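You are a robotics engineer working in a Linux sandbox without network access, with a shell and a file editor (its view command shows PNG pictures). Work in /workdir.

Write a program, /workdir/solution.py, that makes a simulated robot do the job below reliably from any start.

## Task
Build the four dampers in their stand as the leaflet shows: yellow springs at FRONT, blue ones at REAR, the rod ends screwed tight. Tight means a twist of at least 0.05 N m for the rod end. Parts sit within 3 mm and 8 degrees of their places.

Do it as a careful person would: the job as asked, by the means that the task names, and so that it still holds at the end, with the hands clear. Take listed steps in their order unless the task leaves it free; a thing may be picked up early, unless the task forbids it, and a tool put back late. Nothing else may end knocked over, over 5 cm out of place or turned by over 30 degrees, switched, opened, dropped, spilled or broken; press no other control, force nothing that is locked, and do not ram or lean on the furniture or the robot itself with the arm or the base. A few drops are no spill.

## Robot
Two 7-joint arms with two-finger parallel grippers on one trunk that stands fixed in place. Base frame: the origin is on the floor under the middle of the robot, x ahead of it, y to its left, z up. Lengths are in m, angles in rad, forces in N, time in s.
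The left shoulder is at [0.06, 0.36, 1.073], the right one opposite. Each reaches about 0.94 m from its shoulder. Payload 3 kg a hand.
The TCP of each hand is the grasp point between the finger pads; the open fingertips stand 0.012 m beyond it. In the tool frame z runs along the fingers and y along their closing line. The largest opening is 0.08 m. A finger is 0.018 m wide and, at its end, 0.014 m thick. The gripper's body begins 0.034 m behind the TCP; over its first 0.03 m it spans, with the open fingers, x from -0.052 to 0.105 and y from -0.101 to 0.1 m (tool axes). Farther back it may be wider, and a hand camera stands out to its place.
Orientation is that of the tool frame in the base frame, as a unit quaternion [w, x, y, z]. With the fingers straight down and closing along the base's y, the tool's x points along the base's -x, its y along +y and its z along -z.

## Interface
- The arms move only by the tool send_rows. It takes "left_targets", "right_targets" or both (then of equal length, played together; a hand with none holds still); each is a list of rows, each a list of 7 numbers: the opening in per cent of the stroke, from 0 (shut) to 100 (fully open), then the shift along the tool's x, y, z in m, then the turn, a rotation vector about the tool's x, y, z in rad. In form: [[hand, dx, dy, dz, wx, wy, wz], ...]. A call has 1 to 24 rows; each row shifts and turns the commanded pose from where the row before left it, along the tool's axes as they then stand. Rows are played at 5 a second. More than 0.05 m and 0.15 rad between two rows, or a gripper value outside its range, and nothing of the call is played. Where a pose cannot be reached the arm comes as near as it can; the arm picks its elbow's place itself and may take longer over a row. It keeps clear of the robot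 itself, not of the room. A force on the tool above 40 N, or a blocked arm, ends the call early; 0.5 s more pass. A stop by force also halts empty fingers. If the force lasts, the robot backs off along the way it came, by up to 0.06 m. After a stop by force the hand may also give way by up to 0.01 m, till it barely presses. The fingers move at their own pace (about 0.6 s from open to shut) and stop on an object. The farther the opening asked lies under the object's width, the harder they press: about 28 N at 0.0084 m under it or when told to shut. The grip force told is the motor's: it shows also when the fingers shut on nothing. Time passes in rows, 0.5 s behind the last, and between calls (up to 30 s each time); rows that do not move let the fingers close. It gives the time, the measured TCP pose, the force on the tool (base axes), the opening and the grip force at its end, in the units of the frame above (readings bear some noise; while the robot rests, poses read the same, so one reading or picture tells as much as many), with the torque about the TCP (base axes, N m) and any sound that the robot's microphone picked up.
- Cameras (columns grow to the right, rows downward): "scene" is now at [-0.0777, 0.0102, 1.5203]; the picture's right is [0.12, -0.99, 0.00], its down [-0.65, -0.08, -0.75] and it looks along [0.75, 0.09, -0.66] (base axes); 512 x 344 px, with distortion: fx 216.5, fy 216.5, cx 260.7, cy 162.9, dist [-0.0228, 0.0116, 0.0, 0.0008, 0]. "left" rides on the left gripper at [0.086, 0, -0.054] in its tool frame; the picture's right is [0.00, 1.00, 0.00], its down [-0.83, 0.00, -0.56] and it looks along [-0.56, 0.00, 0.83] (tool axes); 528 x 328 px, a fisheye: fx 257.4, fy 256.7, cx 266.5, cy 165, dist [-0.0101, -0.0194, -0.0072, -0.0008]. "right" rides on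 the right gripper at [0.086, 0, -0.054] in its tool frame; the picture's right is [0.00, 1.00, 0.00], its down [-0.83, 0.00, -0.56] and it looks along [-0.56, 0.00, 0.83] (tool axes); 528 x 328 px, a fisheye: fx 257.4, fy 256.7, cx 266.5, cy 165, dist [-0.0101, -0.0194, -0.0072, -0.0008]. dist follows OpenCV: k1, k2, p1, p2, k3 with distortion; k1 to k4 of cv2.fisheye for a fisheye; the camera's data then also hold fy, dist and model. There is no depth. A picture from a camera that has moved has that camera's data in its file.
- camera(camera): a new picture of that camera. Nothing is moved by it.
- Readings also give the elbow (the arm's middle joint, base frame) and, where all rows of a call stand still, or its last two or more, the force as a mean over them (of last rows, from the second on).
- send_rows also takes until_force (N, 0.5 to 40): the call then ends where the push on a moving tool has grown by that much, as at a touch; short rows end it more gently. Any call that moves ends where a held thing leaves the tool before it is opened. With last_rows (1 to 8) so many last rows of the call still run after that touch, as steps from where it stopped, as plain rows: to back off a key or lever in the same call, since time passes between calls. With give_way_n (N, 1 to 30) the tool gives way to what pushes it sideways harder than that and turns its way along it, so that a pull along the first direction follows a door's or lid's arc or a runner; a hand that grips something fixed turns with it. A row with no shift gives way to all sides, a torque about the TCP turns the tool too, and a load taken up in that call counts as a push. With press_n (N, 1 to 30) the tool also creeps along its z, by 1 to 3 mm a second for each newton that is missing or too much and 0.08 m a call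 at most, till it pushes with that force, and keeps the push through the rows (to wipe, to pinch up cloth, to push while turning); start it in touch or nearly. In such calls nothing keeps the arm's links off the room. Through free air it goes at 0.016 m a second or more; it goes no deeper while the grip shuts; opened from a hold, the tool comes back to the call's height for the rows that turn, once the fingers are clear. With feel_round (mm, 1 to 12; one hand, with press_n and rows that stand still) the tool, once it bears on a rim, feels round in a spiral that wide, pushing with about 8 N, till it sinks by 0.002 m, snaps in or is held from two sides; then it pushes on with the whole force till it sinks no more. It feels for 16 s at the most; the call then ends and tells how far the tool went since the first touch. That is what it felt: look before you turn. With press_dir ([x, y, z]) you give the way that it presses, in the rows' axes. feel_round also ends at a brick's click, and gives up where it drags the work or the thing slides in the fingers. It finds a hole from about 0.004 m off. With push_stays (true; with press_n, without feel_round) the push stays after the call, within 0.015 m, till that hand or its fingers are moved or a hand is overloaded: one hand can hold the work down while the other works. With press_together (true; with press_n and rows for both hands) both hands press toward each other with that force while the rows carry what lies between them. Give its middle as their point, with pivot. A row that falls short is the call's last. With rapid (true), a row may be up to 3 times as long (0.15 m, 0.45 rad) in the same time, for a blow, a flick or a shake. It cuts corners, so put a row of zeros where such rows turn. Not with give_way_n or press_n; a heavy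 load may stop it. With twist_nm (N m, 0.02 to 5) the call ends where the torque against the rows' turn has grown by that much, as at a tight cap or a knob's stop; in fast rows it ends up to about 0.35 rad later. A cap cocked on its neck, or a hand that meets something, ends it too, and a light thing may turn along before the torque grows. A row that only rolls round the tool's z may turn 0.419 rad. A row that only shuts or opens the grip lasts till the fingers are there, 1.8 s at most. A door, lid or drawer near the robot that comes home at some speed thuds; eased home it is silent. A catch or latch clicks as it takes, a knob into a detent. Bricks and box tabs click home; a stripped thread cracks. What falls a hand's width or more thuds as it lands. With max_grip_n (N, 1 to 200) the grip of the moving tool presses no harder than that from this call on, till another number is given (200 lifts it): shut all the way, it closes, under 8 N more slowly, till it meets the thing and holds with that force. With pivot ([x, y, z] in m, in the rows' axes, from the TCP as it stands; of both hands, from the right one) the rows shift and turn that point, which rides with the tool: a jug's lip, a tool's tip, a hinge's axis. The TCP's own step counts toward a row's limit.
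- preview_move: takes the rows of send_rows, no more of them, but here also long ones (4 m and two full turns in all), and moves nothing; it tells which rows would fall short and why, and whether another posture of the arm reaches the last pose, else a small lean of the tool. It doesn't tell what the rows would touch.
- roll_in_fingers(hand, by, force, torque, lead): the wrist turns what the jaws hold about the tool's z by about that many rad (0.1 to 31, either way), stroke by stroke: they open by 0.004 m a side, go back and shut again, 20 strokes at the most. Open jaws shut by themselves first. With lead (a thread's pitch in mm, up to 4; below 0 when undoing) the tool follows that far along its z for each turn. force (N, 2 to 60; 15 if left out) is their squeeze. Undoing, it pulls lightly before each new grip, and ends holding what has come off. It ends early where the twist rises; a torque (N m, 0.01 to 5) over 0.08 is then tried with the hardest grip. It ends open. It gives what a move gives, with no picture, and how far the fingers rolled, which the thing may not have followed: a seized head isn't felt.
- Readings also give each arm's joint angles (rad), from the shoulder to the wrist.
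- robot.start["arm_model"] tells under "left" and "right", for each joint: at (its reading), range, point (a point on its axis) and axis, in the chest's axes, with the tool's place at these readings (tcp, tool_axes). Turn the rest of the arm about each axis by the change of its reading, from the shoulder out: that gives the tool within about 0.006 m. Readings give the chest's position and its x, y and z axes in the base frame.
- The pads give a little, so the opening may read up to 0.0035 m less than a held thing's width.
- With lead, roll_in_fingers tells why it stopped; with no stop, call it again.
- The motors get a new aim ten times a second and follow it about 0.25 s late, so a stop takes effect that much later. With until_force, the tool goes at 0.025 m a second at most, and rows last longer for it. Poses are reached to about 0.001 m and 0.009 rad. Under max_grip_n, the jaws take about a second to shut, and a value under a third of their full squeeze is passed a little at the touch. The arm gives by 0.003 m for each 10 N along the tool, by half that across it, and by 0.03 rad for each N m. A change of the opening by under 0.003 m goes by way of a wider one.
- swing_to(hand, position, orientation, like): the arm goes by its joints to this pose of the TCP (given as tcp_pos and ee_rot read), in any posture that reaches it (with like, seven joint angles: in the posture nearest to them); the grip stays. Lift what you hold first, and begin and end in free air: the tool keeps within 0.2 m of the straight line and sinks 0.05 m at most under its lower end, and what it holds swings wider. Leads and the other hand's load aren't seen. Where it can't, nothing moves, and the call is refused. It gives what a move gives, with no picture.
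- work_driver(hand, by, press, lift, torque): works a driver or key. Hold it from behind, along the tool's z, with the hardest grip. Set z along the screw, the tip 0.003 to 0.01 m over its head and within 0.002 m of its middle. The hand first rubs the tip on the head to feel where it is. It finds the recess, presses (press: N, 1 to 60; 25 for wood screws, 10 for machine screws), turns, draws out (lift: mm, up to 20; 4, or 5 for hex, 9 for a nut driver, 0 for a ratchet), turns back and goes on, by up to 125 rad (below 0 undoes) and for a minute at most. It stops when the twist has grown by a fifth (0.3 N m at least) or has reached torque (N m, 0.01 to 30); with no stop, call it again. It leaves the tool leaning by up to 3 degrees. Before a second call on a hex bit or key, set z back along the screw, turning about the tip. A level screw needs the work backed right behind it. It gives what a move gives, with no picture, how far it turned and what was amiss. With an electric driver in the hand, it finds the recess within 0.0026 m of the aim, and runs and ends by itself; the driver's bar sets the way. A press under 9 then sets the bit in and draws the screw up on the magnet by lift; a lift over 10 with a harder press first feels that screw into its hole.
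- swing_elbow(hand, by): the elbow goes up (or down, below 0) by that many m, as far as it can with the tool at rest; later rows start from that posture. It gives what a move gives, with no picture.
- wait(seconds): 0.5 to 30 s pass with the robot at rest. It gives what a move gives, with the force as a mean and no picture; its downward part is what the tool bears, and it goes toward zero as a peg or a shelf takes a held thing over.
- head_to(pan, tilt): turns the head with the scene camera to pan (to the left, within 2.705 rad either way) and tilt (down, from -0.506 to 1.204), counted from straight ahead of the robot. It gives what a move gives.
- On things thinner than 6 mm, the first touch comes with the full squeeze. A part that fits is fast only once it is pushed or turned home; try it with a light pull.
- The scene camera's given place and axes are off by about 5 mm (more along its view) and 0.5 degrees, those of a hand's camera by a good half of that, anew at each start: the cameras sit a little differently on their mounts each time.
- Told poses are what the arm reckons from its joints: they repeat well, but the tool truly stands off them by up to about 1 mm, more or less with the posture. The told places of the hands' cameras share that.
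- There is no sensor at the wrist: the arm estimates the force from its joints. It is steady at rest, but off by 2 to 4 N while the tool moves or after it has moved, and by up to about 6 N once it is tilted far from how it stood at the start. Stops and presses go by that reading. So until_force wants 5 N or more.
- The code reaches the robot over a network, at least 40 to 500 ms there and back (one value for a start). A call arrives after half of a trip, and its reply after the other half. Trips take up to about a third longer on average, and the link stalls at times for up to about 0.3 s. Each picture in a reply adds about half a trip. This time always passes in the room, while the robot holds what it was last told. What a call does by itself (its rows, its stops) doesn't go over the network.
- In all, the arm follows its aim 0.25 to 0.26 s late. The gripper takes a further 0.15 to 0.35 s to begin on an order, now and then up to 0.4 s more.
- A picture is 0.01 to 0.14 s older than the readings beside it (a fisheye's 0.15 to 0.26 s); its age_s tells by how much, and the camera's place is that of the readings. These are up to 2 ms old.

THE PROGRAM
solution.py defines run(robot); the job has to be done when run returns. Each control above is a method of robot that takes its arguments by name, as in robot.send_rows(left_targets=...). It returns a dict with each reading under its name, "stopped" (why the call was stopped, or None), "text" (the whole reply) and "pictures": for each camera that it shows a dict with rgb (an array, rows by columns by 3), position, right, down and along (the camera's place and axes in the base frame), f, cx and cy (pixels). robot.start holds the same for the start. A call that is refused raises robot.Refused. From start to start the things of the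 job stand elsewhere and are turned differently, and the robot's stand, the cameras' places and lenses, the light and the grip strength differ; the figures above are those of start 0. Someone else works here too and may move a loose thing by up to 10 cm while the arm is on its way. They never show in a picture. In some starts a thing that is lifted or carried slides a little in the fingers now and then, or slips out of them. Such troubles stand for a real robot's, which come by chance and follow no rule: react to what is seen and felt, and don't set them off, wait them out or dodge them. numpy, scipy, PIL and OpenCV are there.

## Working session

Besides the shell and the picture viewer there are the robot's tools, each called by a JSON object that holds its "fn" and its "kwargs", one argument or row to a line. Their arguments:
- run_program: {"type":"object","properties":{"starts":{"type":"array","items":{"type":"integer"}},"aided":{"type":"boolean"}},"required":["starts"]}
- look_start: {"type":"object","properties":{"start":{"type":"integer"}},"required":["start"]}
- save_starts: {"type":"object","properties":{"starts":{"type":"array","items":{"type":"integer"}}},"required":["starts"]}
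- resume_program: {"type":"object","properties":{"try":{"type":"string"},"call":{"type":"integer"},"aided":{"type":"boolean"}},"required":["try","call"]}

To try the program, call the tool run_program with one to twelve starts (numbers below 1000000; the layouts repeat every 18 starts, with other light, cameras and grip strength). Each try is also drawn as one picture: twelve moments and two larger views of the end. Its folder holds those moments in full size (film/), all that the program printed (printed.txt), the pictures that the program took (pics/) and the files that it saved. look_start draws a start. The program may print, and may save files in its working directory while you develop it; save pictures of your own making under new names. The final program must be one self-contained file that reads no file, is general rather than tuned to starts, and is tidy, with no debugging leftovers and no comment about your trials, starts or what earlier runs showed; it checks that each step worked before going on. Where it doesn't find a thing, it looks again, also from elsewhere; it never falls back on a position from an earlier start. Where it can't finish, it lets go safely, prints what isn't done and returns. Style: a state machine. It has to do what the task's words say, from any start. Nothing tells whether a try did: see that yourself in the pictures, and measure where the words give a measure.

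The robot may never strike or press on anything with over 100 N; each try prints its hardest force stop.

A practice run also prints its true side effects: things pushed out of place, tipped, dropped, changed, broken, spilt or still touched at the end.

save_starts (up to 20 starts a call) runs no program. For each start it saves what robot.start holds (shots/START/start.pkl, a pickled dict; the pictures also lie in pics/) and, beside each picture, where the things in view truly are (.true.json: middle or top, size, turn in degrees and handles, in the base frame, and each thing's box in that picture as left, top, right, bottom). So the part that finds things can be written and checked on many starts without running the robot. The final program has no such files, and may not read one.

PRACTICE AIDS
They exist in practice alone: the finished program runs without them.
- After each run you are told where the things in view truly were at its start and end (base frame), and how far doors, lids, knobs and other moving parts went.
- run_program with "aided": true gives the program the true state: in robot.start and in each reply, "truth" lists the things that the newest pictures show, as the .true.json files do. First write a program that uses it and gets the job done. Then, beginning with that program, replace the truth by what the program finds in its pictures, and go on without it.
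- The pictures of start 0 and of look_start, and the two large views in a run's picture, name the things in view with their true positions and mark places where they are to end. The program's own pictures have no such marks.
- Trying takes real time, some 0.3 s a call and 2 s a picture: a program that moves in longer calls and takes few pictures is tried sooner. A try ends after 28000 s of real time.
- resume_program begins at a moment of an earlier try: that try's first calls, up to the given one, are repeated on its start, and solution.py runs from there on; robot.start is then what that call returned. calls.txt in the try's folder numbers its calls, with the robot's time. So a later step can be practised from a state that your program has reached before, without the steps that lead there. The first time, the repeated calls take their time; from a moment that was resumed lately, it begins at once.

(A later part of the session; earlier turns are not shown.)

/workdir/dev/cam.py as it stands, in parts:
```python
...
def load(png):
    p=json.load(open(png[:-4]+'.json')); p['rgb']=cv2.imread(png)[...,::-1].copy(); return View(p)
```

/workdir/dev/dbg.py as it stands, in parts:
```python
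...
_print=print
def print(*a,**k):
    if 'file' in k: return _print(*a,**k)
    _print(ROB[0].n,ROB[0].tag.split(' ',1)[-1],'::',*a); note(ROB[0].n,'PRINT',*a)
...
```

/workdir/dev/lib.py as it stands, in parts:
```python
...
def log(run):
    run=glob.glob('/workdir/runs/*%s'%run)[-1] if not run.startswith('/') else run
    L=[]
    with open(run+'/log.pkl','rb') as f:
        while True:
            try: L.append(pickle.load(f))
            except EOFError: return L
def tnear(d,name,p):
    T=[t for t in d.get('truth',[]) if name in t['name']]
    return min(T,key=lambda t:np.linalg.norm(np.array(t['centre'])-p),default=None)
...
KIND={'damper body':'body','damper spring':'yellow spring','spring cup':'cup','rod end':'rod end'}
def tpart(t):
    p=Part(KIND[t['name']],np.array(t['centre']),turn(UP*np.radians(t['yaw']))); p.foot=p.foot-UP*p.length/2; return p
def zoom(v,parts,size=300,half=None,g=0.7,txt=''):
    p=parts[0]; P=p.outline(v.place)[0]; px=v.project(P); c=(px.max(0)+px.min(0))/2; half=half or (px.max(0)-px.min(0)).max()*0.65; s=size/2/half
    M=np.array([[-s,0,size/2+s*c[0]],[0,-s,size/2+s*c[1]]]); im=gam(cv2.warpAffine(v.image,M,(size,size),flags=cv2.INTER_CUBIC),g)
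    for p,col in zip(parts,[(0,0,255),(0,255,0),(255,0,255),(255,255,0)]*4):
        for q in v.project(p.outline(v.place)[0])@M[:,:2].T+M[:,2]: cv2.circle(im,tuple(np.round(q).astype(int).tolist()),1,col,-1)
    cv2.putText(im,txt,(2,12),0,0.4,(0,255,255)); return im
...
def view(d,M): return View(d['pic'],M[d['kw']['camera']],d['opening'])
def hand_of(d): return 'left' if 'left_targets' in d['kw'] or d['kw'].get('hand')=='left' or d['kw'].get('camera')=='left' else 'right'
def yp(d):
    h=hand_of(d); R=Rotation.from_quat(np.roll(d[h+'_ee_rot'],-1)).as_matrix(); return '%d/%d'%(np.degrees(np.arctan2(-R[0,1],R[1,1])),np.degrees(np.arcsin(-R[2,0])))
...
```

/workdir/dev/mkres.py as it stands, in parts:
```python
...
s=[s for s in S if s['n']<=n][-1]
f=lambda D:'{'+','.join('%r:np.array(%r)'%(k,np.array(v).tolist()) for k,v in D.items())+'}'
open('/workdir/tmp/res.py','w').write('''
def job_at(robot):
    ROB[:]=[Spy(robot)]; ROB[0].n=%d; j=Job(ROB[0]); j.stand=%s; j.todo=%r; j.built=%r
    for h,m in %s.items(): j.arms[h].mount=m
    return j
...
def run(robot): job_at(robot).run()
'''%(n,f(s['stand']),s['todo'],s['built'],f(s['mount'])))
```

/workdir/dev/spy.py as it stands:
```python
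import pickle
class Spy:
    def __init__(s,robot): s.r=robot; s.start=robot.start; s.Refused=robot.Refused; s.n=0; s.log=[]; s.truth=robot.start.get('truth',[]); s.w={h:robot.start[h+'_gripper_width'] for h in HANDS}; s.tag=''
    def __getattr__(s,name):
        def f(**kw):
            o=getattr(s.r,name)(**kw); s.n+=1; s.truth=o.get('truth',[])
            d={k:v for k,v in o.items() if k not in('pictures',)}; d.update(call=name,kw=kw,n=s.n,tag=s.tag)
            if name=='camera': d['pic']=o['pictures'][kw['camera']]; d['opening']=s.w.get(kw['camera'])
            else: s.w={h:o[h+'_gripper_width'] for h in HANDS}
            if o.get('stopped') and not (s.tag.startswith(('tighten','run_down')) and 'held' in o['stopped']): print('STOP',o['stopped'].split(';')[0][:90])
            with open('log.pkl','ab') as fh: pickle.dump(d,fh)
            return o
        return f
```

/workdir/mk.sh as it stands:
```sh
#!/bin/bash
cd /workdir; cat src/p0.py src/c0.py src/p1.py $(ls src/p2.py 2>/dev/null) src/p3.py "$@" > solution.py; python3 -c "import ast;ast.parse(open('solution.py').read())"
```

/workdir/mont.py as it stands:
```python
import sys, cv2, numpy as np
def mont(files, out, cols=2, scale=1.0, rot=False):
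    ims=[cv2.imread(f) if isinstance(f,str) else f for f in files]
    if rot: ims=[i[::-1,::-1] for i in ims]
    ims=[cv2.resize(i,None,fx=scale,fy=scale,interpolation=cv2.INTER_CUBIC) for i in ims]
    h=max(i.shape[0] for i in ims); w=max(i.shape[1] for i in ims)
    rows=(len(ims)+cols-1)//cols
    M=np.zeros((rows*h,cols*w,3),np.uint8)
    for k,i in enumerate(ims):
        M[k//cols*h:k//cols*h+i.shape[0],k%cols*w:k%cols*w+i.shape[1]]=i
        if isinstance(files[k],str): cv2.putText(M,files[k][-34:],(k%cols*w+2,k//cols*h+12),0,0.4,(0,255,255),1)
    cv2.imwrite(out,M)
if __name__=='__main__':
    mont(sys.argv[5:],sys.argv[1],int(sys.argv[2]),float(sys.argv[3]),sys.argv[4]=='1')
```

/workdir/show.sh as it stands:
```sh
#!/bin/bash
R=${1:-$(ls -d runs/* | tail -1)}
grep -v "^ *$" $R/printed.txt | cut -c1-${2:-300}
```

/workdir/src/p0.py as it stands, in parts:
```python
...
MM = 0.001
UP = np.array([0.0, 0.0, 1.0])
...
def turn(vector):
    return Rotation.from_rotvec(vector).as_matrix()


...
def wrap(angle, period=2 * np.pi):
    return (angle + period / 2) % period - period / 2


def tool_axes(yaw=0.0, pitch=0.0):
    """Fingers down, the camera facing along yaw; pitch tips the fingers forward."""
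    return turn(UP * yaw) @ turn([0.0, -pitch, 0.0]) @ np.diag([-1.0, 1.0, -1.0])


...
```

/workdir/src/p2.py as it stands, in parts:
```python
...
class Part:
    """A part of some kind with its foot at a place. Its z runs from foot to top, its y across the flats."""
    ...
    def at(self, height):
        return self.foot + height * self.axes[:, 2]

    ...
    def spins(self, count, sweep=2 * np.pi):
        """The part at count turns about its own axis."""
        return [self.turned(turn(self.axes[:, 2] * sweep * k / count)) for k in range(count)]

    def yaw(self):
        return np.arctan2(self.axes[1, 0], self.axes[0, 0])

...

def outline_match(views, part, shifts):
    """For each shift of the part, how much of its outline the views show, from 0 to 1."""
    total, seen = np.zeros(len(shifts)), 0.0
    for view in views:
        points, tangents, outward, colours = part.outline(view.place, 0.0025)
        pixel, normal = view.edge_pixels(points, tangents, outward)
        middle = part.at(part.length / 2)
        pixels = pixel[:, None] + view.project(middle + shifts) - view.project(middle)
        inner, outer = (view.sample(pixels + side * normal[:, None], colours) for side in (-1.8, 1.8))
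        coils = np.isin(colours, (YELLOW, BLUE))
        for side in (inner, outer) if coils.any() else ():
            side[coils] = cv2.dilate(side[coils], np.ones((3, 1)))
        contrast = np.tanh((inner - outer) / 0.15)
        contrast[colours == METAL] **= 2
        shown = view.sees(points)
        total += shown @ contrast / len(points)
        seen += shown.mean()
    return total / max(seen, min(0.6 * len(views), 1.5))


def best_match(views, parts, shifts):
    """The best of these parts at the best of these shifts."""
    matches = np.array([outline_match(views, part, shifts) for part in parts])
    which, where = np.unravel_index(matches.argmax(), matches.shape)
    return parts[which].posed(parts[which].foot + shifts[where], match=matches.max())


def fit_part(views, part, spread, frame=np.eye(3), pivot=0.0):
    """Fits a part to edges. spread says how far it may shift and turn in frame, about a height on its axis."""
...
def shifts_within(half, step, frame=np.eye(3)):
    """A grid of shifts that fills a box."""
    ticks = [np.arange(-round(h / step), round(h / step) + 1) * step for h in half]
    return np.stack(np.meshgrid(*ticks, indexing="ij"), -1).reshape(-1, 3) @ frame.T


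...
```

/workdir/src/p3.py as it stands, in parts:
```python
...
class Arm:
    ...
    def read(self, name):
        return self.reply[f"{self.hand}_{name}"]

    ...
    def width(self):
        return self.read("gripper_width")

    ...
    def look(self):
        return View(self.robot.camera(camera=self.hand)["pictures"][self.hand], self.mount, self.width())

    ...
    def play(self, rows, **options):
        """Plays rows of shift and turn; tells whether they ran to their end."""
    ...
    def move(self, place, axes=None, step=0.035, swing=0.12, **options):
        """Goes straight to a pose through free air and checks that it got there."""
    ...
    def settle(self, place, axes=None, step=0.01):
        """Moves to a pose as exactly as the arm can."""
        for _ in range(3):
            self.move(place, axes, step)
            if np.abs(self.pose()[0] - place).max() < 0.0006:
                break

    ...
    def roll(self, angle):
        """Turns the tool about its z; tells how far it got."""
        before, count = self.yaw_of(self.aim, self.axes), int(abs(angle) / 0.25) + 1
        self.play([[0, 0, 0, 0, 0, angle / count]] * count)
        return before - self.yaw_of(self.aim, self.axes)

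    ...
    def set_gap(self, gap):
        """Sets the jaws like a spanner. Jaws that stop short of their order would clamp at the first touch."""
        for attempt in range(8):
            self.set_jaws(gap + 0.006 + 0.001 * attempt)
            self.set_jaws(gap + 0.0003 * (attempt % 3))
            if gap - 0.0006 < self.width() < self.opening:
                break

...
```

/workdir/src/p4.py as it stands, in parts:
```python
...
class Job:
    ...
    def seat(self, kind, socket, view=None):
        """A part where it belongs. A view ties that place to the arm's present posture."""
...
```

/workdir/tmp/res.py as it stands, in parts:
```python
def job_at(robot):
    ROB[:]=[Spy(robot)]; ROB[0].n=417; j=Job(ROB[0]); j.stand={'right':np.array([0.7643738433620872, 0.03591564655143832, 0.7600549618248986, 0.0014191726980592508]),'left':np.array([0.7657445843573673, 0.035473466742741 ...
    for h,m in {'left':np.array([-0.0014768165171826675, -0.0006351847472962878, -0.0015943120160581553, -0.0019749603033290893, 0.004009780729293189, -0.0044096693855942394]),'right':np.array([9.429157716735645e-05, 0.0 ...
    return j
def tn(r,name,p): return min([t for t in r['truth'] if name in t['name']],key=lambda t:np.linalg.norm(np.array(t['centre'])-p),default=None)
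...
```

```bash
cd /workdir && python3 - <<'E'
s=open('dev/mkres.py').read()
s=s.replace("j.todo=%r; j.built=%r","j.done=%r; j.step=%r\n    j.pegs=list(np.array(%r)); j.stock=[Part(k,np.array(f),np.array(a)) for k,f,a in %r]")
s=s.replace("s['todo'],s['built'],","s['done'],s['step'],np.array(s['pegs']).tolist(),[(k,p.tolist(),a.tolist()) for k,p,a in s['stock']],")
s=s.replace("f=lambda D","""if 'done' not in s: s.update(done={(k,i) for i,b in enumerate(s['built']) for k in b},step=s['todo'][0],pegs=[],stock=[])
f=lambda D""")
open('dev/mkres.py','w').write(s)
E
python3 dev/mkres.py 037_start1 462; grep -E "^419" runs/037_start1/notes.txt
cat > dev/x6.py <<'E'
def fix(j):
    for k in range(5):
        st=j.recover
        try:
            while st!=j.next_step: st=st()
            j.setbacks.clear(); return
        except Trouble as t: _print('T',t)
def run(robot):
    j=job_at(robot); a=j.arm=j.arms['right']; a.opening=0.0118; a.look(); a.play([np.zeros(6)]); C=np.array([.765,-.0493,.8425])
    for rep in range(2):
      for gap,h,off in ((11.8,29,(0,0)),(11.8,29,(1.5,0)),(11.8,29,(0,1.5)),(11.8,31,(0,0)),(11.8,26,(0,0)),(9,29,(0,0)),(9,29,(0,1.5))):
        j.robot.tag='run_down %s %s %s'%(gap,h,off)
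        e=tn(a.reply,'end',C); y=np.radians(e['yaw']); y=2.2+wrap(y-2.2,np.pi); P=C+np.r_[off,h]*MM
        a.move(np.r_[a.aim[:2],max(a.aim[2],.886)],step=0.004); a.opening=0.02; a.move(P+UP*0.014,tool_axes(y)); a.settle(P,step=0.005); a.set_gap(gap*MM); b=0.42 if gap>10 else 0.2; o=''; w=a.width()
        for cyc in range(6):
            for d in (0.7+b,-b,-0.7-b,b):
                a.roll(d); t=tn(a.reply,'body',C); o+=str(min(int(t['tilt']),9))
                if t['tilt']>5: break
            o+=' '
            if t['tilt']>5: break
        _print(j.robot.n,gap,h,off,'w %.1f'%(w*1e3),o)
        if t['tilt']>5:
            fix(j); a.look(); a.play([np.zeros(6)])
            if tn(a.reply,'body',C)['tilt']>3 or abs(tn(a.reply,'body',C)['centre'][1]-C[1])>0.01: _print('lost',' '*3000); return
    _print(' '*3000)
E
./mk.sh src/p4.py dev/spy.py dev/dbg.py tmp/res.py dev/x6.py
```

```text
419 find_eye tightening 3 measure_eye bes rod end m 0.88 [766.2 -48.8 841.6] d [ 1.5  0.5 -1.5] yaw -135 lean 0
419 find_eye tightening 3 measure_eye fit rod end m 0.86 [765.5 -48.6 842.5] d [-0.7  0.3  0.9] yaw -136 lean 0
419 find_eye tightening 3 sunk 0.6
```

{"fn": "resume_program", "kwargs": {
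  "try": "037_start1",
  "call": 462,
  "aided": true
}}

```text
start 1: the program ran to its end; ended at 1632 s after 449 calls; force stops 0; side effects: sk end0 is still touched; picture: runs/038_start1/film.png
truly, at the start (base frame, m): damper body middle [0.837, 0.321, 0.793], turned -98.0 degrees; damper spring middle [0.734, 0.309, 0.778], turned -126.0 degrees; spring cup middle [0.824, -0.196, 0.758], turned -72.0 degrees; damper body middle [0.831, 0.277, 0.793], turned -98.0 degrees; damper spring middle [0.682, 0.237, 0.778], turned -126.0 degrees; spring cup middle [0.837, -0.238, 0.758], turned -72.0 degrees; damper body middle [0.825, 0.234, 0.793], turned -98.0 degrees; damper spring middle [0.656, 0.202, 0.778], turned -126.0 degrees; spring cup middle [0.851, -0.28, 0.758], turned -72.0 degrees; damper body middle [0.82, 0.19, 0.793], turned -98.0 degrees; damper spring middle [0.708, 0.273, 0.778], turned -126.0 degrees; spring cup middle [0.864, -0.322, 0.758], turned -72.0 degrees; rod end middle [0.782, -0.209, 0.765], turned -72.0 degrees; rod end middle [0.795, -0.251, 0.765], turned -72.0 degrees; rod end middle [0.809, -0.293, 0.765], turned -72.0 degrees; rod end middle [0.822, -0.335, 0.765], turned -72.0 degrees
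truly, at the end (base frame, m): damper body middle [0.765, -0.049, 0.798], turned -85.0 degrees; damper spring middle [0.765, 0.063, 0.804], turned -130.0 degrees; spring cup middle [0.765, -0.049, 0.833], turned -48.0 degrees; damper body middle [0.765, 0.006, 0.797], turned -90.0 degrees; damper spring middle [0.764, 0.119, 0.804], turned -131.0 degrees; spring cup middle [0.765, 0.006, 0.832], turned -43.0 degrees; damper body middle [0.765, 0.063, 0.797], turned -90.0 degrees; damper spring middle [0.766, 0.006, 0.804], turned -124.0 degrees; spring cup middle [0.766, 0.063, 0.832], turned -28.0 degrees; damper body middle [0.765, 0.118, 0.797], turned -90.0 degrees; damper spring middle [0.766, -0.05, 0.804], turned -26.0 degrees; spring cup middle [0.765, 0.119, 0.832], turned -23.0 degrees; rod end middle [0.765, -0.048, 0.856], turned 160.0 degrees; rod end middle [0.765, 0.118, 0.856], turned 26.0 degrees; rod end middle [0.765, 0.006, 0.856], turned 0.0 degrees; rod end middle [0.765, 0.063, 0.856], turned 30.0 degrees
```

```bash
cd /workdir && ./show.sh
```

```text
495 11.8 29 (0, 0) w 12.1 0000 0000 0000 0000 0000 1000 
526 11.8 29 (1.5, 0) w 12.1 0000 1000 0000 0010 0000 1000 
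557 11.8 29 (0, 1.5) w 12.1 1010 1010 1010 0010 1010 1010 
588 11.8 31 (0, 0) w 12.1 0000 0000 0000 0000 0000 0000 
619 11.8 26 (0, 0) w 12.1 0000 1000 0000 0000 0000 0000 
650 9 29 (0, 0) w 8.7 0000 0000 0000 1000 0000 0000 
681 9 29 (0, 1.5) w 8.7 1110 1111 1011 1010 1011 1011 
715 11.8 29 (0, 0) w 12.4 0000 0000 0000 0000 0000 0000 
748 11.8 29 (1.5, 0) w 12.4 1000 1010 1000 1000 1000 1000 
781 11.8 29 (0, 1.5) w 12.4 1010 1010 1010 0010 1010 1010 
814 11.8 31 (0, 0) w 12.4 0000 0000 0000 0000 0000 0000 
847 11.8 26 (0, 0) w 12.4 0000 1000 0000 0000 0000 1000 
878 9 29 (0, 0) w 8.7 0000 0000 0000 0000 0000 0000 
911 9 29 (0, 1.5) w 8.7 1010 1010 0011 0010 0010 0011 
```

```bash
cd /workdir && cat >> dev/lib.py <<'E'
def state(run,n=1e9):
    S=[]
    with open('/workdir/runs/%s/states.pkl'%run,'rb') as f:
        while True:
            try: S.append(pickle.load(f))
            except EOFError: return [s for s in S if s['n']<=n][-1]
def tpart2(t,kind=None):
    p=Part(kind or KIND[t['name']],np.array(t['centre']),turn(UP*np.radians(t['yaw']))); p.foot=p.foot-UP*p.length/2; return p
E
cat > /tmp/a.py <<'E'
exec(open('dev/lib.py').read())
L=log('037_start1'); s=state('037_start1'); ims=[]
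for d in [d for d in L if d['call']=='camera' and (414<=d['n']<=423 or 615<=d['n']<=624)]:
    v=view(d,s['mount']); c=np.array([.765,-.049 if d['n']<500 else .007,.856]); t=tnear(d,'end',c); p=tpart(t)
    ims.append(zoom(v,[p],half=40,txt='%d %s true %d'%(d['n'],yp(d) if 'left_ee_rot' in d else '',t['yaw'])))
cv2.imwrite('tmp/a.png',np.vstack([np.hstack(ims[:4]),np.hstack(ims[4:8])]))
E
python3 /tmp/a.py
```

```text
(no output)
```

View /workdir/tmp/a.png

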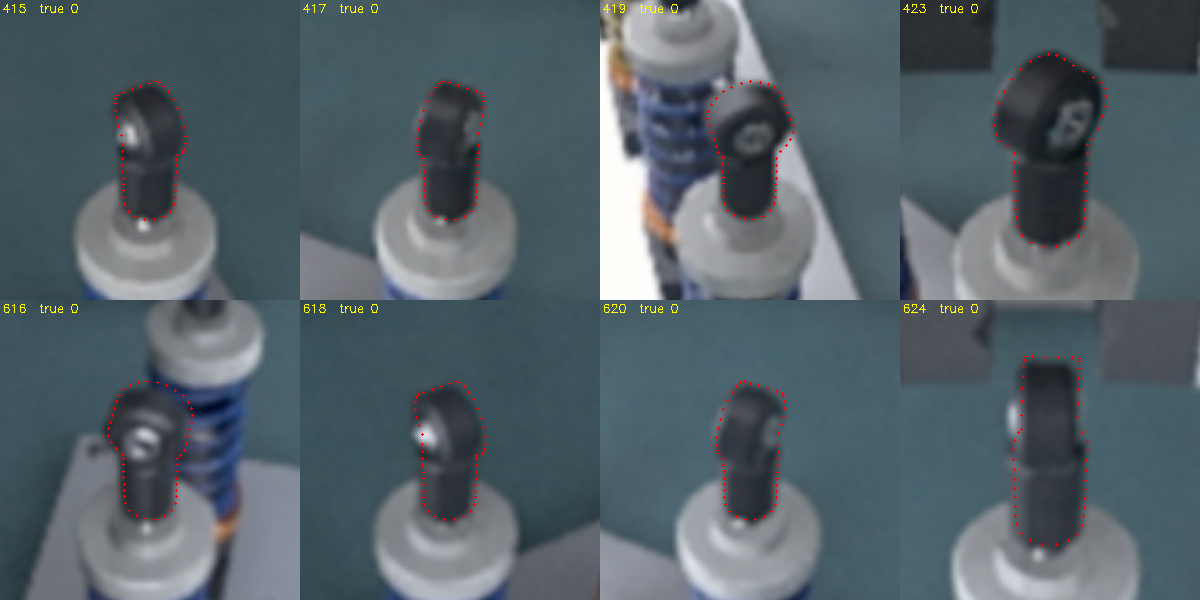

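```bash
cd /workdir && python3 - <<'E'
s=open('src/p2.py').read()
s=s.replace("def outline_match(views, part, shifts):","def outline_match(views, part, shifts, probe=1.8):").replace('the views show, from 0 to 1."""','the views show within probe pixels, from 0 to 1."""')
s=s.replace("for side in (-1.8, 1.8))","for side in (-probe, probe))").replace("def best_match(views, parts, shifts):","def best_match(views, parts, shifts, probe=1.8):").replace("outline_match(views, part, shifts) for","outline_match(views, part, shifts, probe) for")
open('src/p2.py','w').write(s)
E
cat > /tmp/a.py <<'E'
exec(open('dev/lib.py').read())
from itertools import groupby
def est(V,seat,pr):
    e=best_match(V,seat.spins(24,np.pi),shifts_within((0.002,0.002,0.003),0.0004)-UP*0.002,pr); return e,fit_part(V,e,np.array([0.0005,0.0005,0.001,0.005,0.005,0.1]))
G=[];H=[]
for run,sr in (('037_start1',)*2,('034_start7',)*2,('036_start7','034_start7')):
    L=log(run); s=state(sr); C=[d for d in L if d['call']=='camera' and d['tag'].startswith(('find_eye','inspect','tighten','run_down'))]; g=[]
    for d in C:
        k=int(d['tag'][-1]); st=s['stand'][hand_of(d)]; seat=Part('rod end',st[:3]+[0,(1.5-k)*.056,.083]); t=tnear(d,'end',seat.foot)
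        if t['tilt']>3: continue
        v=view(d,s['mount'])
        if v.place[2]<0.95: H.append(([v],seat,t)); continue
        if G and d['n']-G[-1][3]<=2 and G[-1][4]==k and d['n']>G[-1][3]: G[-1][0].append(v); G[-1][3]=d['n']
        else: G.append([[v],seat,t,d['n'],k])
for nm,X in (('round',G),('hover',H[::2])):
  for pr in (1.8,1.0,0.6):
    R=[(est(x[0],x[1],pr),x) for x in X]
    print(nm,pr,'yaw',*['%d/%d'%tuple(wrap(np.degrees(e.yaw())-x[2]['yaw'],180) for e in E) for E,x in R]); print('   minmatch %.2f'%min(E[1].match for E,x in R),'pos err sd',np.array([(E[1].at(.0125)-x[2]['centre'])*1e3 for E,x in R]).std(0),np.array([(E[1].at(.0125)-x[2]['centre'])*1e3 for E,x in R]).mean(0))
E
python3 /tmp/a.py
```

```text
round 1.8 yaw 22/16 -7/0 -6/-3 0/2 7/2 4/3 0/0 -5/-4 4/3 78/77 22/19 -1/-1 0/1 6/3 2/1 -1/-1 0/2
   minmatch 0.73 pos err sd [0.64 0.51 0.68] [ 0.22  0.2  -0.78]
round 1.0 yaw 0/2 0/2 -6/-3 0/2 7/2 4/2 0/0 -5/-4 4/3 78/77 37/34 -1/-1 0/1 6/3 -5/-5 -1/-1 0/2
   minmatch 0.73 pos err sd [0.59 0.49 0.7 ] [ 0.2   0.21 -0.78]
round 0.6 yaw 0/3 0/2 -6/-3 0/2 7/2 4/2 0/0 2/0 -3/1 56/53 82/79 -1/-1 0/1 6/3 -5/-5 -1/-1 0/2
   minmatch 0.72 pos err sd [0.59 0.48 0.72] [ 0.2   0.21 -0.75]
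hover 1.8 yaw 0/2 -2/0 -3/-1 0/2 -7/-8 -1/-3 -9/-11 -7/-8 -10/-11 -9/-9 0/0 -10/-13 -2/0 -4/-4 -1/0 -4/-3 -4/-3 15/11 -4/-3 -4/-2 0/-2 -14/-14 -5/-3 -1/1 -4/-6 -4/-7 1/2 -6/-8 -11/-10 -4/-8 -10/-7 -2/-5
   minmatch 0.75 pos err sd [0.72 1.16 1.42] [-0.28 -0.43 -0.72]
hover 1.0 yaw 0/0 -2/0 -3/-1 0/0 -7/-8 -1/-3 -9/-12 -7/-9 -10/-10 -9/-9 0/0 -3/-1 -9/-13 -19/-17 -1/0 -4/-3 -4/-4 8/9 -4/-3 -4/-2 -15/-13 -14/-14 -5/-3 -8/-9 -4/-6 -4/-7 1/2 -6/-8 -11/-9 -4/-7 -10/-6 -2/-5
   minmatch 0.71 pos err sd [0.72 1.15 1.36] [-0.43 -0.32 -1.24]
hover 0.6 yaw 0/0 -2/0 -3/0 0/2 -7/-7 -1/-2 -9/-9 -7/-9 -2/0 -9/-9 0/0 -10/-13 -9/-12 -19/-17 -1/0 -4/-4 -4/-4 8/7 -4/-3 -4/-1 -15/-13 -14/-14 -20/-19 -8/-9 -4/-5 -4/-7 -6/-3 -6/-7 10/12 -4/-7 -10/-6 -2/-4
   minmatch 0.71 pos err sd [0.82 1.34 1.56] [-0.33 -0.38 -0.55]
```

```bash
cd /workdir && ls && cat mk.sh && wc -l src/* && cat src/p0.py src/c0.py
```

```text
crop.py
dev
mk.sh
mont.py
pics
runs
shots
show.sh
solution.py
src
src_old
start0
sum.sh
tmp
#!/bin/bash
cd /workdir; cat src/p0.py src/c0.py src/p1.py $(ls src/p2.py 2>/dev/null) src/p3.py "$@" > solution.py; python3 -c "import ast;ast.parse(open('solution.py').read())"
   64 src/c0.py
   55 src/p0.py
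  185 src/p1.py
  208 src/p2.py
  219 src/p3.py
  502 src/p4.py
 1233 total
"""Builds four dampers in their stand: bodies, springs, cups, then rod ends screwed tight.

Lengths are in m, angles in rad, forces in N; positions are in the robot's base frame.
"""
from collections import Counter, namedtuple
from copy import copy
from itertools import combinations

import cv2
import numpy as np
from scipy.spatial.distance import cdist
from scipy.spatial.transform import Rotation

MM = 0.001
UP = np.array([0.0, 0.0, 1.0])
HANDS = ("left", "right")
SIDE = {"left": 1.0, "right": -1.0}


def turn(vector):
    return Rotation.from_rotvec(vector).as_matrix()


def turn_vector(matrix):
    return Rotation.from_matrix(matrix).as_rotvec()


def unit(vector):
    return vector / (np.linalg.norm(vector, axis=-1, keepdims=True) + 1e-12)


def heading(angle):
    return np.array([np.cos(angle), np.sin(angle), 0.0])


def wrap(angle, period=2 * np.pi):
    return (angle + period / 2) % period - period / 2


def tool_axes(yaw=0.0, pitch=0.0):
    """Fingers down, the camera facing along yaw; pitch tips the fingers forward."""
    return turn(UP * yaw) @ turn([0.0, -pitch, 0.0]) @ np.diag([-1.0, 1.0, -1.0])


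def middles(low, high, count):
    """The middles of about count equal pieces of a range."""
    count = max(int(count), 1)
    return low + (np.arange(count) + 0.5) * (high - low) / count


def tipped(direction):
    """The shortest turn from straight up to this direction."""
    return turn(unit(np.cross(UP, direction)) * np.arccos(np.clip(unit(direction)[2], -1, 1)))


# ---------------------------------------------------------------- the robot, the bench and the parts

STROKE = 0.08
WRIST_MIDDLE = 0.785
CAMERA_PLACE = np.array([0.086, 0.0, -0.054])
CAMERA_AXES = np.array([[0.0, 1.0, 0.0], [-0.829, 0.0, -0.559], [-0.559, 0.0, 0.829]]).T

BENCH_MIDDLE = np.array([0.735, 0.035, 0.74])
BENCH_HALF = np.array([0.185, 0.52])
CARRY_HEIGHT = BENCH_MIDDLE[2] + 0.19
GRID_STEP = 0.002
TILE = 13

SOCKET_PITCH = 0.056
TRAY_PITCH = 0.044
TRAY_HEIGHT = 0.012
STAND_HEIGHT = 0.02
BLOCK_HALF = np.array([0.012, 0.014, 0.0065])
PLATE_HALF = np.array([0.0415, 0.1245, 0.002])
# How far a fit may change the stand's x, y, z and yaw, and the camera's place and axes.
STAND_AND_MOUNT = [0.02, 0.02, 0.0003, 0.1] + [0.003] * 3 + [0.006] * 3
STAND_ONLY = [0.002, 0.002, 0.0003, 0.005] + [0.00001] * 6

BLACK, WHITE, ORANGE, YELLOW, BLUE, METAL, WHITE_WALL = range(7)

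# shape: cylinders as height of the middle, radius, half length (mm), axis (1 is y, 2 is z) and colour.
# tray, seat: the foot's height over the stand's top. entry: how far the part slides down to its seat.
# grip: the TCP's height over the foot. jaws: open, on the part, asked for. match: the least for a find.
# fallen: the leans at which it comes to rest after a fall.
Kind = namedtuple("Kind", "shape hand tray seat entry grip jaws match fallen")
KINDS = {
    "body": Kind([(25.2, 12.6, 2.5, 2, ORANGE), (5.5, 5.5, 3.5, 1, BLACK), (16, 10.6, 4.7, 2, BLACK),
                  (44, 8.6, 16.5, 2, METAL), (64.3, 5.4, 3.9, 2, BLACK), (82, 1.8, 14, 2, WHITE)],
                 "left", -0.015, -0.011, 0.011, 0.066, (0.028, 0.017, 0.009), 0.48, (1.4, 1.72)),
    "yellow spring": Kind([(26, 11.8, 25.2, 2, YELLOW)],
                          "left", -0.008, 0.018, 0.068, 0.041, (0.034, 0.0235, 0.018), 0.55, (1.57, 0)),
    "blue spring": Kind([(26, 11.8, 25.2, 2, BLUE)],
                        "left", -0.008, 0.018, 0.068, 0.041, (0.034, 0.0235, 0.018), 0.55, (1.57, 0)),
    "cup": Kind([(7.45, 12.5, 3.05, 2, WHITE), (11.7, 5.8, 1.5, 2, WHITE)],
                "right", -0.008, 0.066, 0.02, 0.014, (0.034, 0.024, 0.019), 0.76, (0, 1.57)),
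    "rod end": Kind([(6.7, 4.4, 6.7, 2, BLACK), (18.9, 6.1, 3.05, 1, BLACK)],
                    "right", -0.008, 0.083, 0.003, 0.016, (0.022, 0.0088, 0.0), 0.62, (1.6, 0)),
}
# Between the fingers a cup's top lies in shadow; its wall stands out.
HELD_CUP = [(7.3, 12.5, 2.8, 2, WHITE_WALL)]

# The leaflet's stages, each a list of steps. Sockets count from the FRONT end of the stand.
STAGES = [[("body", socket) for socket in (3, 2, 1, 0)],
          [("yellow spring", 1), ("yellow spring", 0), ("blue spring", 3), ("blue spring", 2)],
          [("cup", socket) for socket in range(4)],
          [("rod end", socket) for socket in range(4)],
          [("tightening", socket) for socket in (3, 2, 1, 0)],
          [("inspection", socket) for socket in range(4)]]
STEPS = sum(STAGES, [])
PATIENCE = 10  # setbacks at one step
WORST_COST, DETOUR_COST = 100, 9  # of a grasp

THREAD_LEAD = 0.0007 / (2 * np.pi)
THREAD_TRAVEL = 0.004
EYE_DIAGONAL = 0.0145
RUNNING_GAP, TIGHTENING_GAP = 0.0112, 0.0087
SNUG, TIGHT = 0.028, 0.075  # N m
```

```bash
cd /workdir && cat src/p1.py
```

```text
# ---------------------------------------------------------------- pictures

def colour_maps(image):
    """For each of the parts' colours, a picture of how much each pixel is like it."""
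    light = image.mean(-1) / (image.mean() + 10)
    red, green, blue = np.moveaxis(image / (image.sum(-1, keepdims=True) + 30), -1, 0)
    tints = (red - green - 0.05, green - blue - np.abs(red - green) - 0.03, blue - green - 0.06)
    return [-light, light, *(np.clip(6 * tint, 0, 1) for tint in tints), light, light]


class View:
    """A fisheye picture of a hand camera. mount corrects the camera's told place and axes."""

    def __init__(self, picture, mount, opening):
        self.image = cv2.GaussianBlur(np.asarray(picture["rgb"], np.float32), (0, 0), 0.6)
        left, _, right = np.linalg.svd(np.array([picture[k] for k in ("right", "down", "along")]).T)
        self.told_axes = left @ right
        self.told_place = np.array(picture["position"], float)
        self.focal = np.array([picture["f"], picture["fy"]])
        self.centre = np.array([picture["cx"], picture["cy"]])
        self.lens = np.r_[np.array(picture["dist"])[::-1], 1.0]
        self.opening = opening
        self.remount(mount)
        self.maps = colour_maps(self.image)

    def remount(self, mount):
        self.mount = mount
        self.place = self.told_place + self.told_axes @ mount[:3]
        self.axes = self.told_axes @ turn(mount[3:])

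    def project(self, points):
        local = (points - self.place) @ self.axes
        aside = np.hypot(local[..., 0], local[..., 1]) + 1e-12
        angle = np.arctan2(aside, local[..., 2])
        bent = angle * np.polyval(self.lens, np.minimum(angle, 1.25) ** 2)
        return local[..., :2] * (bent / aside)[..., None] * self.focal + self.centre

    def sees(self, points):
        """Whether the points are in the picture and not behind a finger."""
        pixel = self.project(points)
        size = np.array(self.image.shape[1::-1])
        framed = ((pixel > 3) & (pixel < size - 4)).all(-1)
        framed &= np.linalg.norm((pixel - self.centre) / self.focal, axis=-1) < 0.98
        ray = (points - self.place) @ self.told_axes @ CAMERA_AXES.T
        eye = CAMERA_PLACE + CAMERA_AXES @ self.told_axes.T @ (self.place - self.told_place)
        for face in (0.0095, -0.0095):
            share = (face - eye[0]) / np.minimum(ray[..., 0], -1e-6)
            across = np.abs(eye[1] + share * ray[..., 1]) - self.opening / 2
            depth = eye[2] + share * ray[..., 2]
            framed &= ~((share < 1) & (depth < 0.014) & (across > -0.001)
                        & (across < 0.017 + np.maximum(-depth, 0)))
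        return framed

    def sample(self, pixels, colours, method=cv2.INTER_LINEAR):
        """The colour maps at an array of pixels; colours is one colour, or one for each row."""
        colours = np.broadcast_to(colours, len(pixels))
        values = np.zeros(pixels.shape[:2], np.float32)
        for colour in np.unique(colours):
            values[colours == colour] = cv2.remap(self.maps[colour], pixels[colours == colour].astype(np.float32),
                                                  None, method, borderMode=cv2.BORDER_REPLICATE)
        return values

    def edge_pixels(self, points, tangents, outward):
        """Where edge points lie in the picture, and the outward normals there."""
        pixel = self.project(points)
        along = self.project(points + 1e-4 * tangents) - pixel
        normal = unit(np.c_[-along[:, 1], along[:, 0]])
        normal[((self.project(points + 1e-4 * outward) - pixel) * normal).sum(1) < 0] *= -1
        return pixel, normal

    def find_edges(self, points, tangents, outward, colours, reach):
        """Looks across the expected edges for the end of their colours. Gives pixels, normals and weights."""
        pixel, normal = self.edge_pixels(points, tangents, outward)
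        offsets = np.arange(-reach - 1, reach + 1.01, 0.25)
        line = self.sample(pixel[:, None] + offsets[:, None] * normal[:, None], colours, cv2.INTER_CUBIC)
        coils = np.isin(colours, (YELLOW, BLUE))  # the gaps between a spring's coils are filled
        line[coils] = np.maximum.accumulate(cv2.dilate(line * coils[:, None], np.ones((5, 1)))[coils, ::-1], 1)[:, ::-1]
        slope = line[:, :-4] - line[:, 4:]
        slope[colours == METAL] = np.abs(slope[colours == METAL])
        before, middle, after = slope[:, :-2], slope[:, 1:-1], slope[:, 2:]
        peaks = middle * ((middle >= before) & (middle >= after))
        best = np.arange(len(pixel)), peaks.argmax(1)
        bend = np.minimum(before[best] - 2 * middle[best] + after[best], -1e-9)
        shift = offsets[3:-3][best[1]] + np.clip((before[best] - after[best]) / bend / 8, -0.25, 0.25)
        weight = self.sees(points) * (peaks[best] > 0.025) * np.minimum(peaks[best] / 0.1, 1)
        return pixel + shift[:, None] * normal, normal, weight


def improve(misses, guess, prior, spread, tolerance):
    """Robust least squares on misses(x), in pixels, with a normal prior on x."""
    for _ in range(2):
        now = misses(guess)
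        slopes = np.array([(misses(guess + step) - now) / 1e-5 for step in 1e-5 * np.eye(len(guess))]).T
        change = np.zeros(len(guess))
        for _ in range(6):
            weight = 4 / (1 + ((now + slopes @ change) / tolerance) ** 2)
            change = np.linalg.solve(slopes.T * weight @ slopes + np.diag(spread ** -2.0),
                                     (prior - guess) / spread ** 2 - slopes.T @ (weight * now))
        guess = guess + change
    return guess


def table_grid(centre, half, step):
    xs, ys = (np.arange(c - h, c + h + step / 2, step) for c, h in zip(centre, half))
    return np.stack(np.meshgrid(xs, ys, [centre[2]], indexing="ij"), -1)[:, :, 0]


def blobs(views, grid, colour, size):
    """Where on a level grid the views agree on a patch of this colour, about size wide."""
    cells = round(size / GRID_STEP) | 1
    around = cv2.getStructuringElement(cv2.MORPH_ELLIPSE, (2 * cells + 1,) * 2)
    total, count = np.zeros(grid.shape[:2], np.float32), np.zeros(grid.shape[:2], np.float32)
    for view in views:
        likeness = cv2.blur(view.sample(view.project(grid), colour), (2, 2))
        seen = cv2.erode(view.sees(grid).astype(np.uint8), np.ones((cells, cells)))
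        standing_out = np.minimum(cv2.morphologyEx(likeness, cv2.MORPH_TOPHAT, around) / 0.4, 1)
        total += seen * cv2.GaussianBlur(standing_out, (0, 0), cells / 3)
        count += seen
    return total / np.maximum(count, 1.3)


# ---------------------------------------------------------------- the stand

def spot_stand(views):
    """Finds a row of four dark blocks on a lighter plate. Gives [x, y, z, yaw], or None."""
    grid = table_grid(BENCH_MIDDLE + UP * (STAND_HEIGHT - 0.004), BENCH_HALF, GRID_STEP)
    dark = blobs(views, grid, BLACK, 0.022)
    best, found = 0.2, None
    for yaw in np.arange(-0.8, 0.801, 0.02):
        row = np.array([cv2.warpAffine(dark, np.c_[np.eye(2), k * SOCKET_PITCH / GRID_STEP * heading(-yaw)[:2]],
                                       dark.shape[::-1]) for k in np.arange(-2, 2.1, 0.5)])
        score = (row[1::2] - np.maximum(row[:-1:2], row[2::2])).min(0)
        if score.max() > best:
            best = score.max()
            found = np.r_[grid.reshape(-1, 3)[score.argmax(), :2], BENCH_MIDDLE[2] + STAND_HEIGHT, yaw]
    return found


def box_outline(eye, centre, half, step, flat=False):
    """Rows of point, tangent and outward direction along a box's outline as seen from eye."""
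    rows = []
    for axis, (a, b) in enumerate(((1, 2), (0, 2), (0, 1))):
        for sign_a, sign_b in ((-1, -1), (-1, 1), (1, -1), (1, 1)):
            faces = sign_a * (eye - centre)[a] > half[a], sign_b * (eye - centre)[b] > half[b]
            if faces[0] == faces[1] or flat and not (b == 2 and faces[1]):
                continue
            out = sign_a * np.eye(3)[a] + sign_b * np.eye(3)[b]
            for share in np.linspace(-0.8, 0.8, max(2, int(2 * half[axis] / step))):
                rows.append([centre + (out + share * np.eye(3)[axis]) * half, np.eye(3)[axis], out])
    return rows


def fit_stand(views, guess, spread):
    """Fits the stand and the camera's mount to edges. Gives both and the share of edges that fit."""
    prior = np.r_[guess, views[0].mount, np.zeros(6 * len(views))]
    reaches = (12, 9, 6, 4, 2, 1.5) if spread[0] > 0.005 else (4, 2, 1.5)
    spread = np.r_[spread, np.tile(np.array(spread[4:]) / 10, len(views))]

    def placed(x, k, points):
        views[k].remount(x[4:10] + x[10 + 6 * k:16 + 6 * k])
        return points @ turn(UP * x[3]).T + x[:3]

    def misses(x):
        return np.concatenate([((views[k].project(placed(x, k, points)) - pixel) * normal).sum(1) * weight
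                               for k, (points, pixel, normal, weight) in enumerate(edges)])

    x = prior
    for reach in reaches:
        edges, expected = [], 0
        for k, view in enumerate(views):
            axes = turn(UP * x[3])
            eye = (view.place - x[:3]) @ axes
            blocks = [row for j in range(4) for row in box_outline(
                eye, np.array([0, (1.5 - j) * SOCKET_PITCH, -BLOCK_HALF[2]]), BLOCK_HALF, 0.003)]
            plate = box_outline(eye, -UP * (2 * BLOCK_HALF[2] + PLATE_HALF[2]), PLATE_HALF, 0.006, flat=True)
            points, tangents, outward = np.swapaxes(blocks + plate, 0, 1)
            pixel, normal, weight = view.find_edges(placed(x, k, points), tangents @ axes.T, outward @ axes.T,
                                                    np.array([BLACK] * len(blocks) + [METAL] * len(plate)), reach)
            edges.append([values[weight > 0] for values in (points, pixel, normal, weight)])
            expected += view.sees(placed(x, k, points)).sum()
        x = improve(misses, x, prior, spread, reach / 5)
    fitting = np.abs(misses(x)) < 0.6 * np.concatenate([edge[3] for edge in edges])
    return x[:4], x[4:10], fitting.sum() / max(expected, 1)
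```

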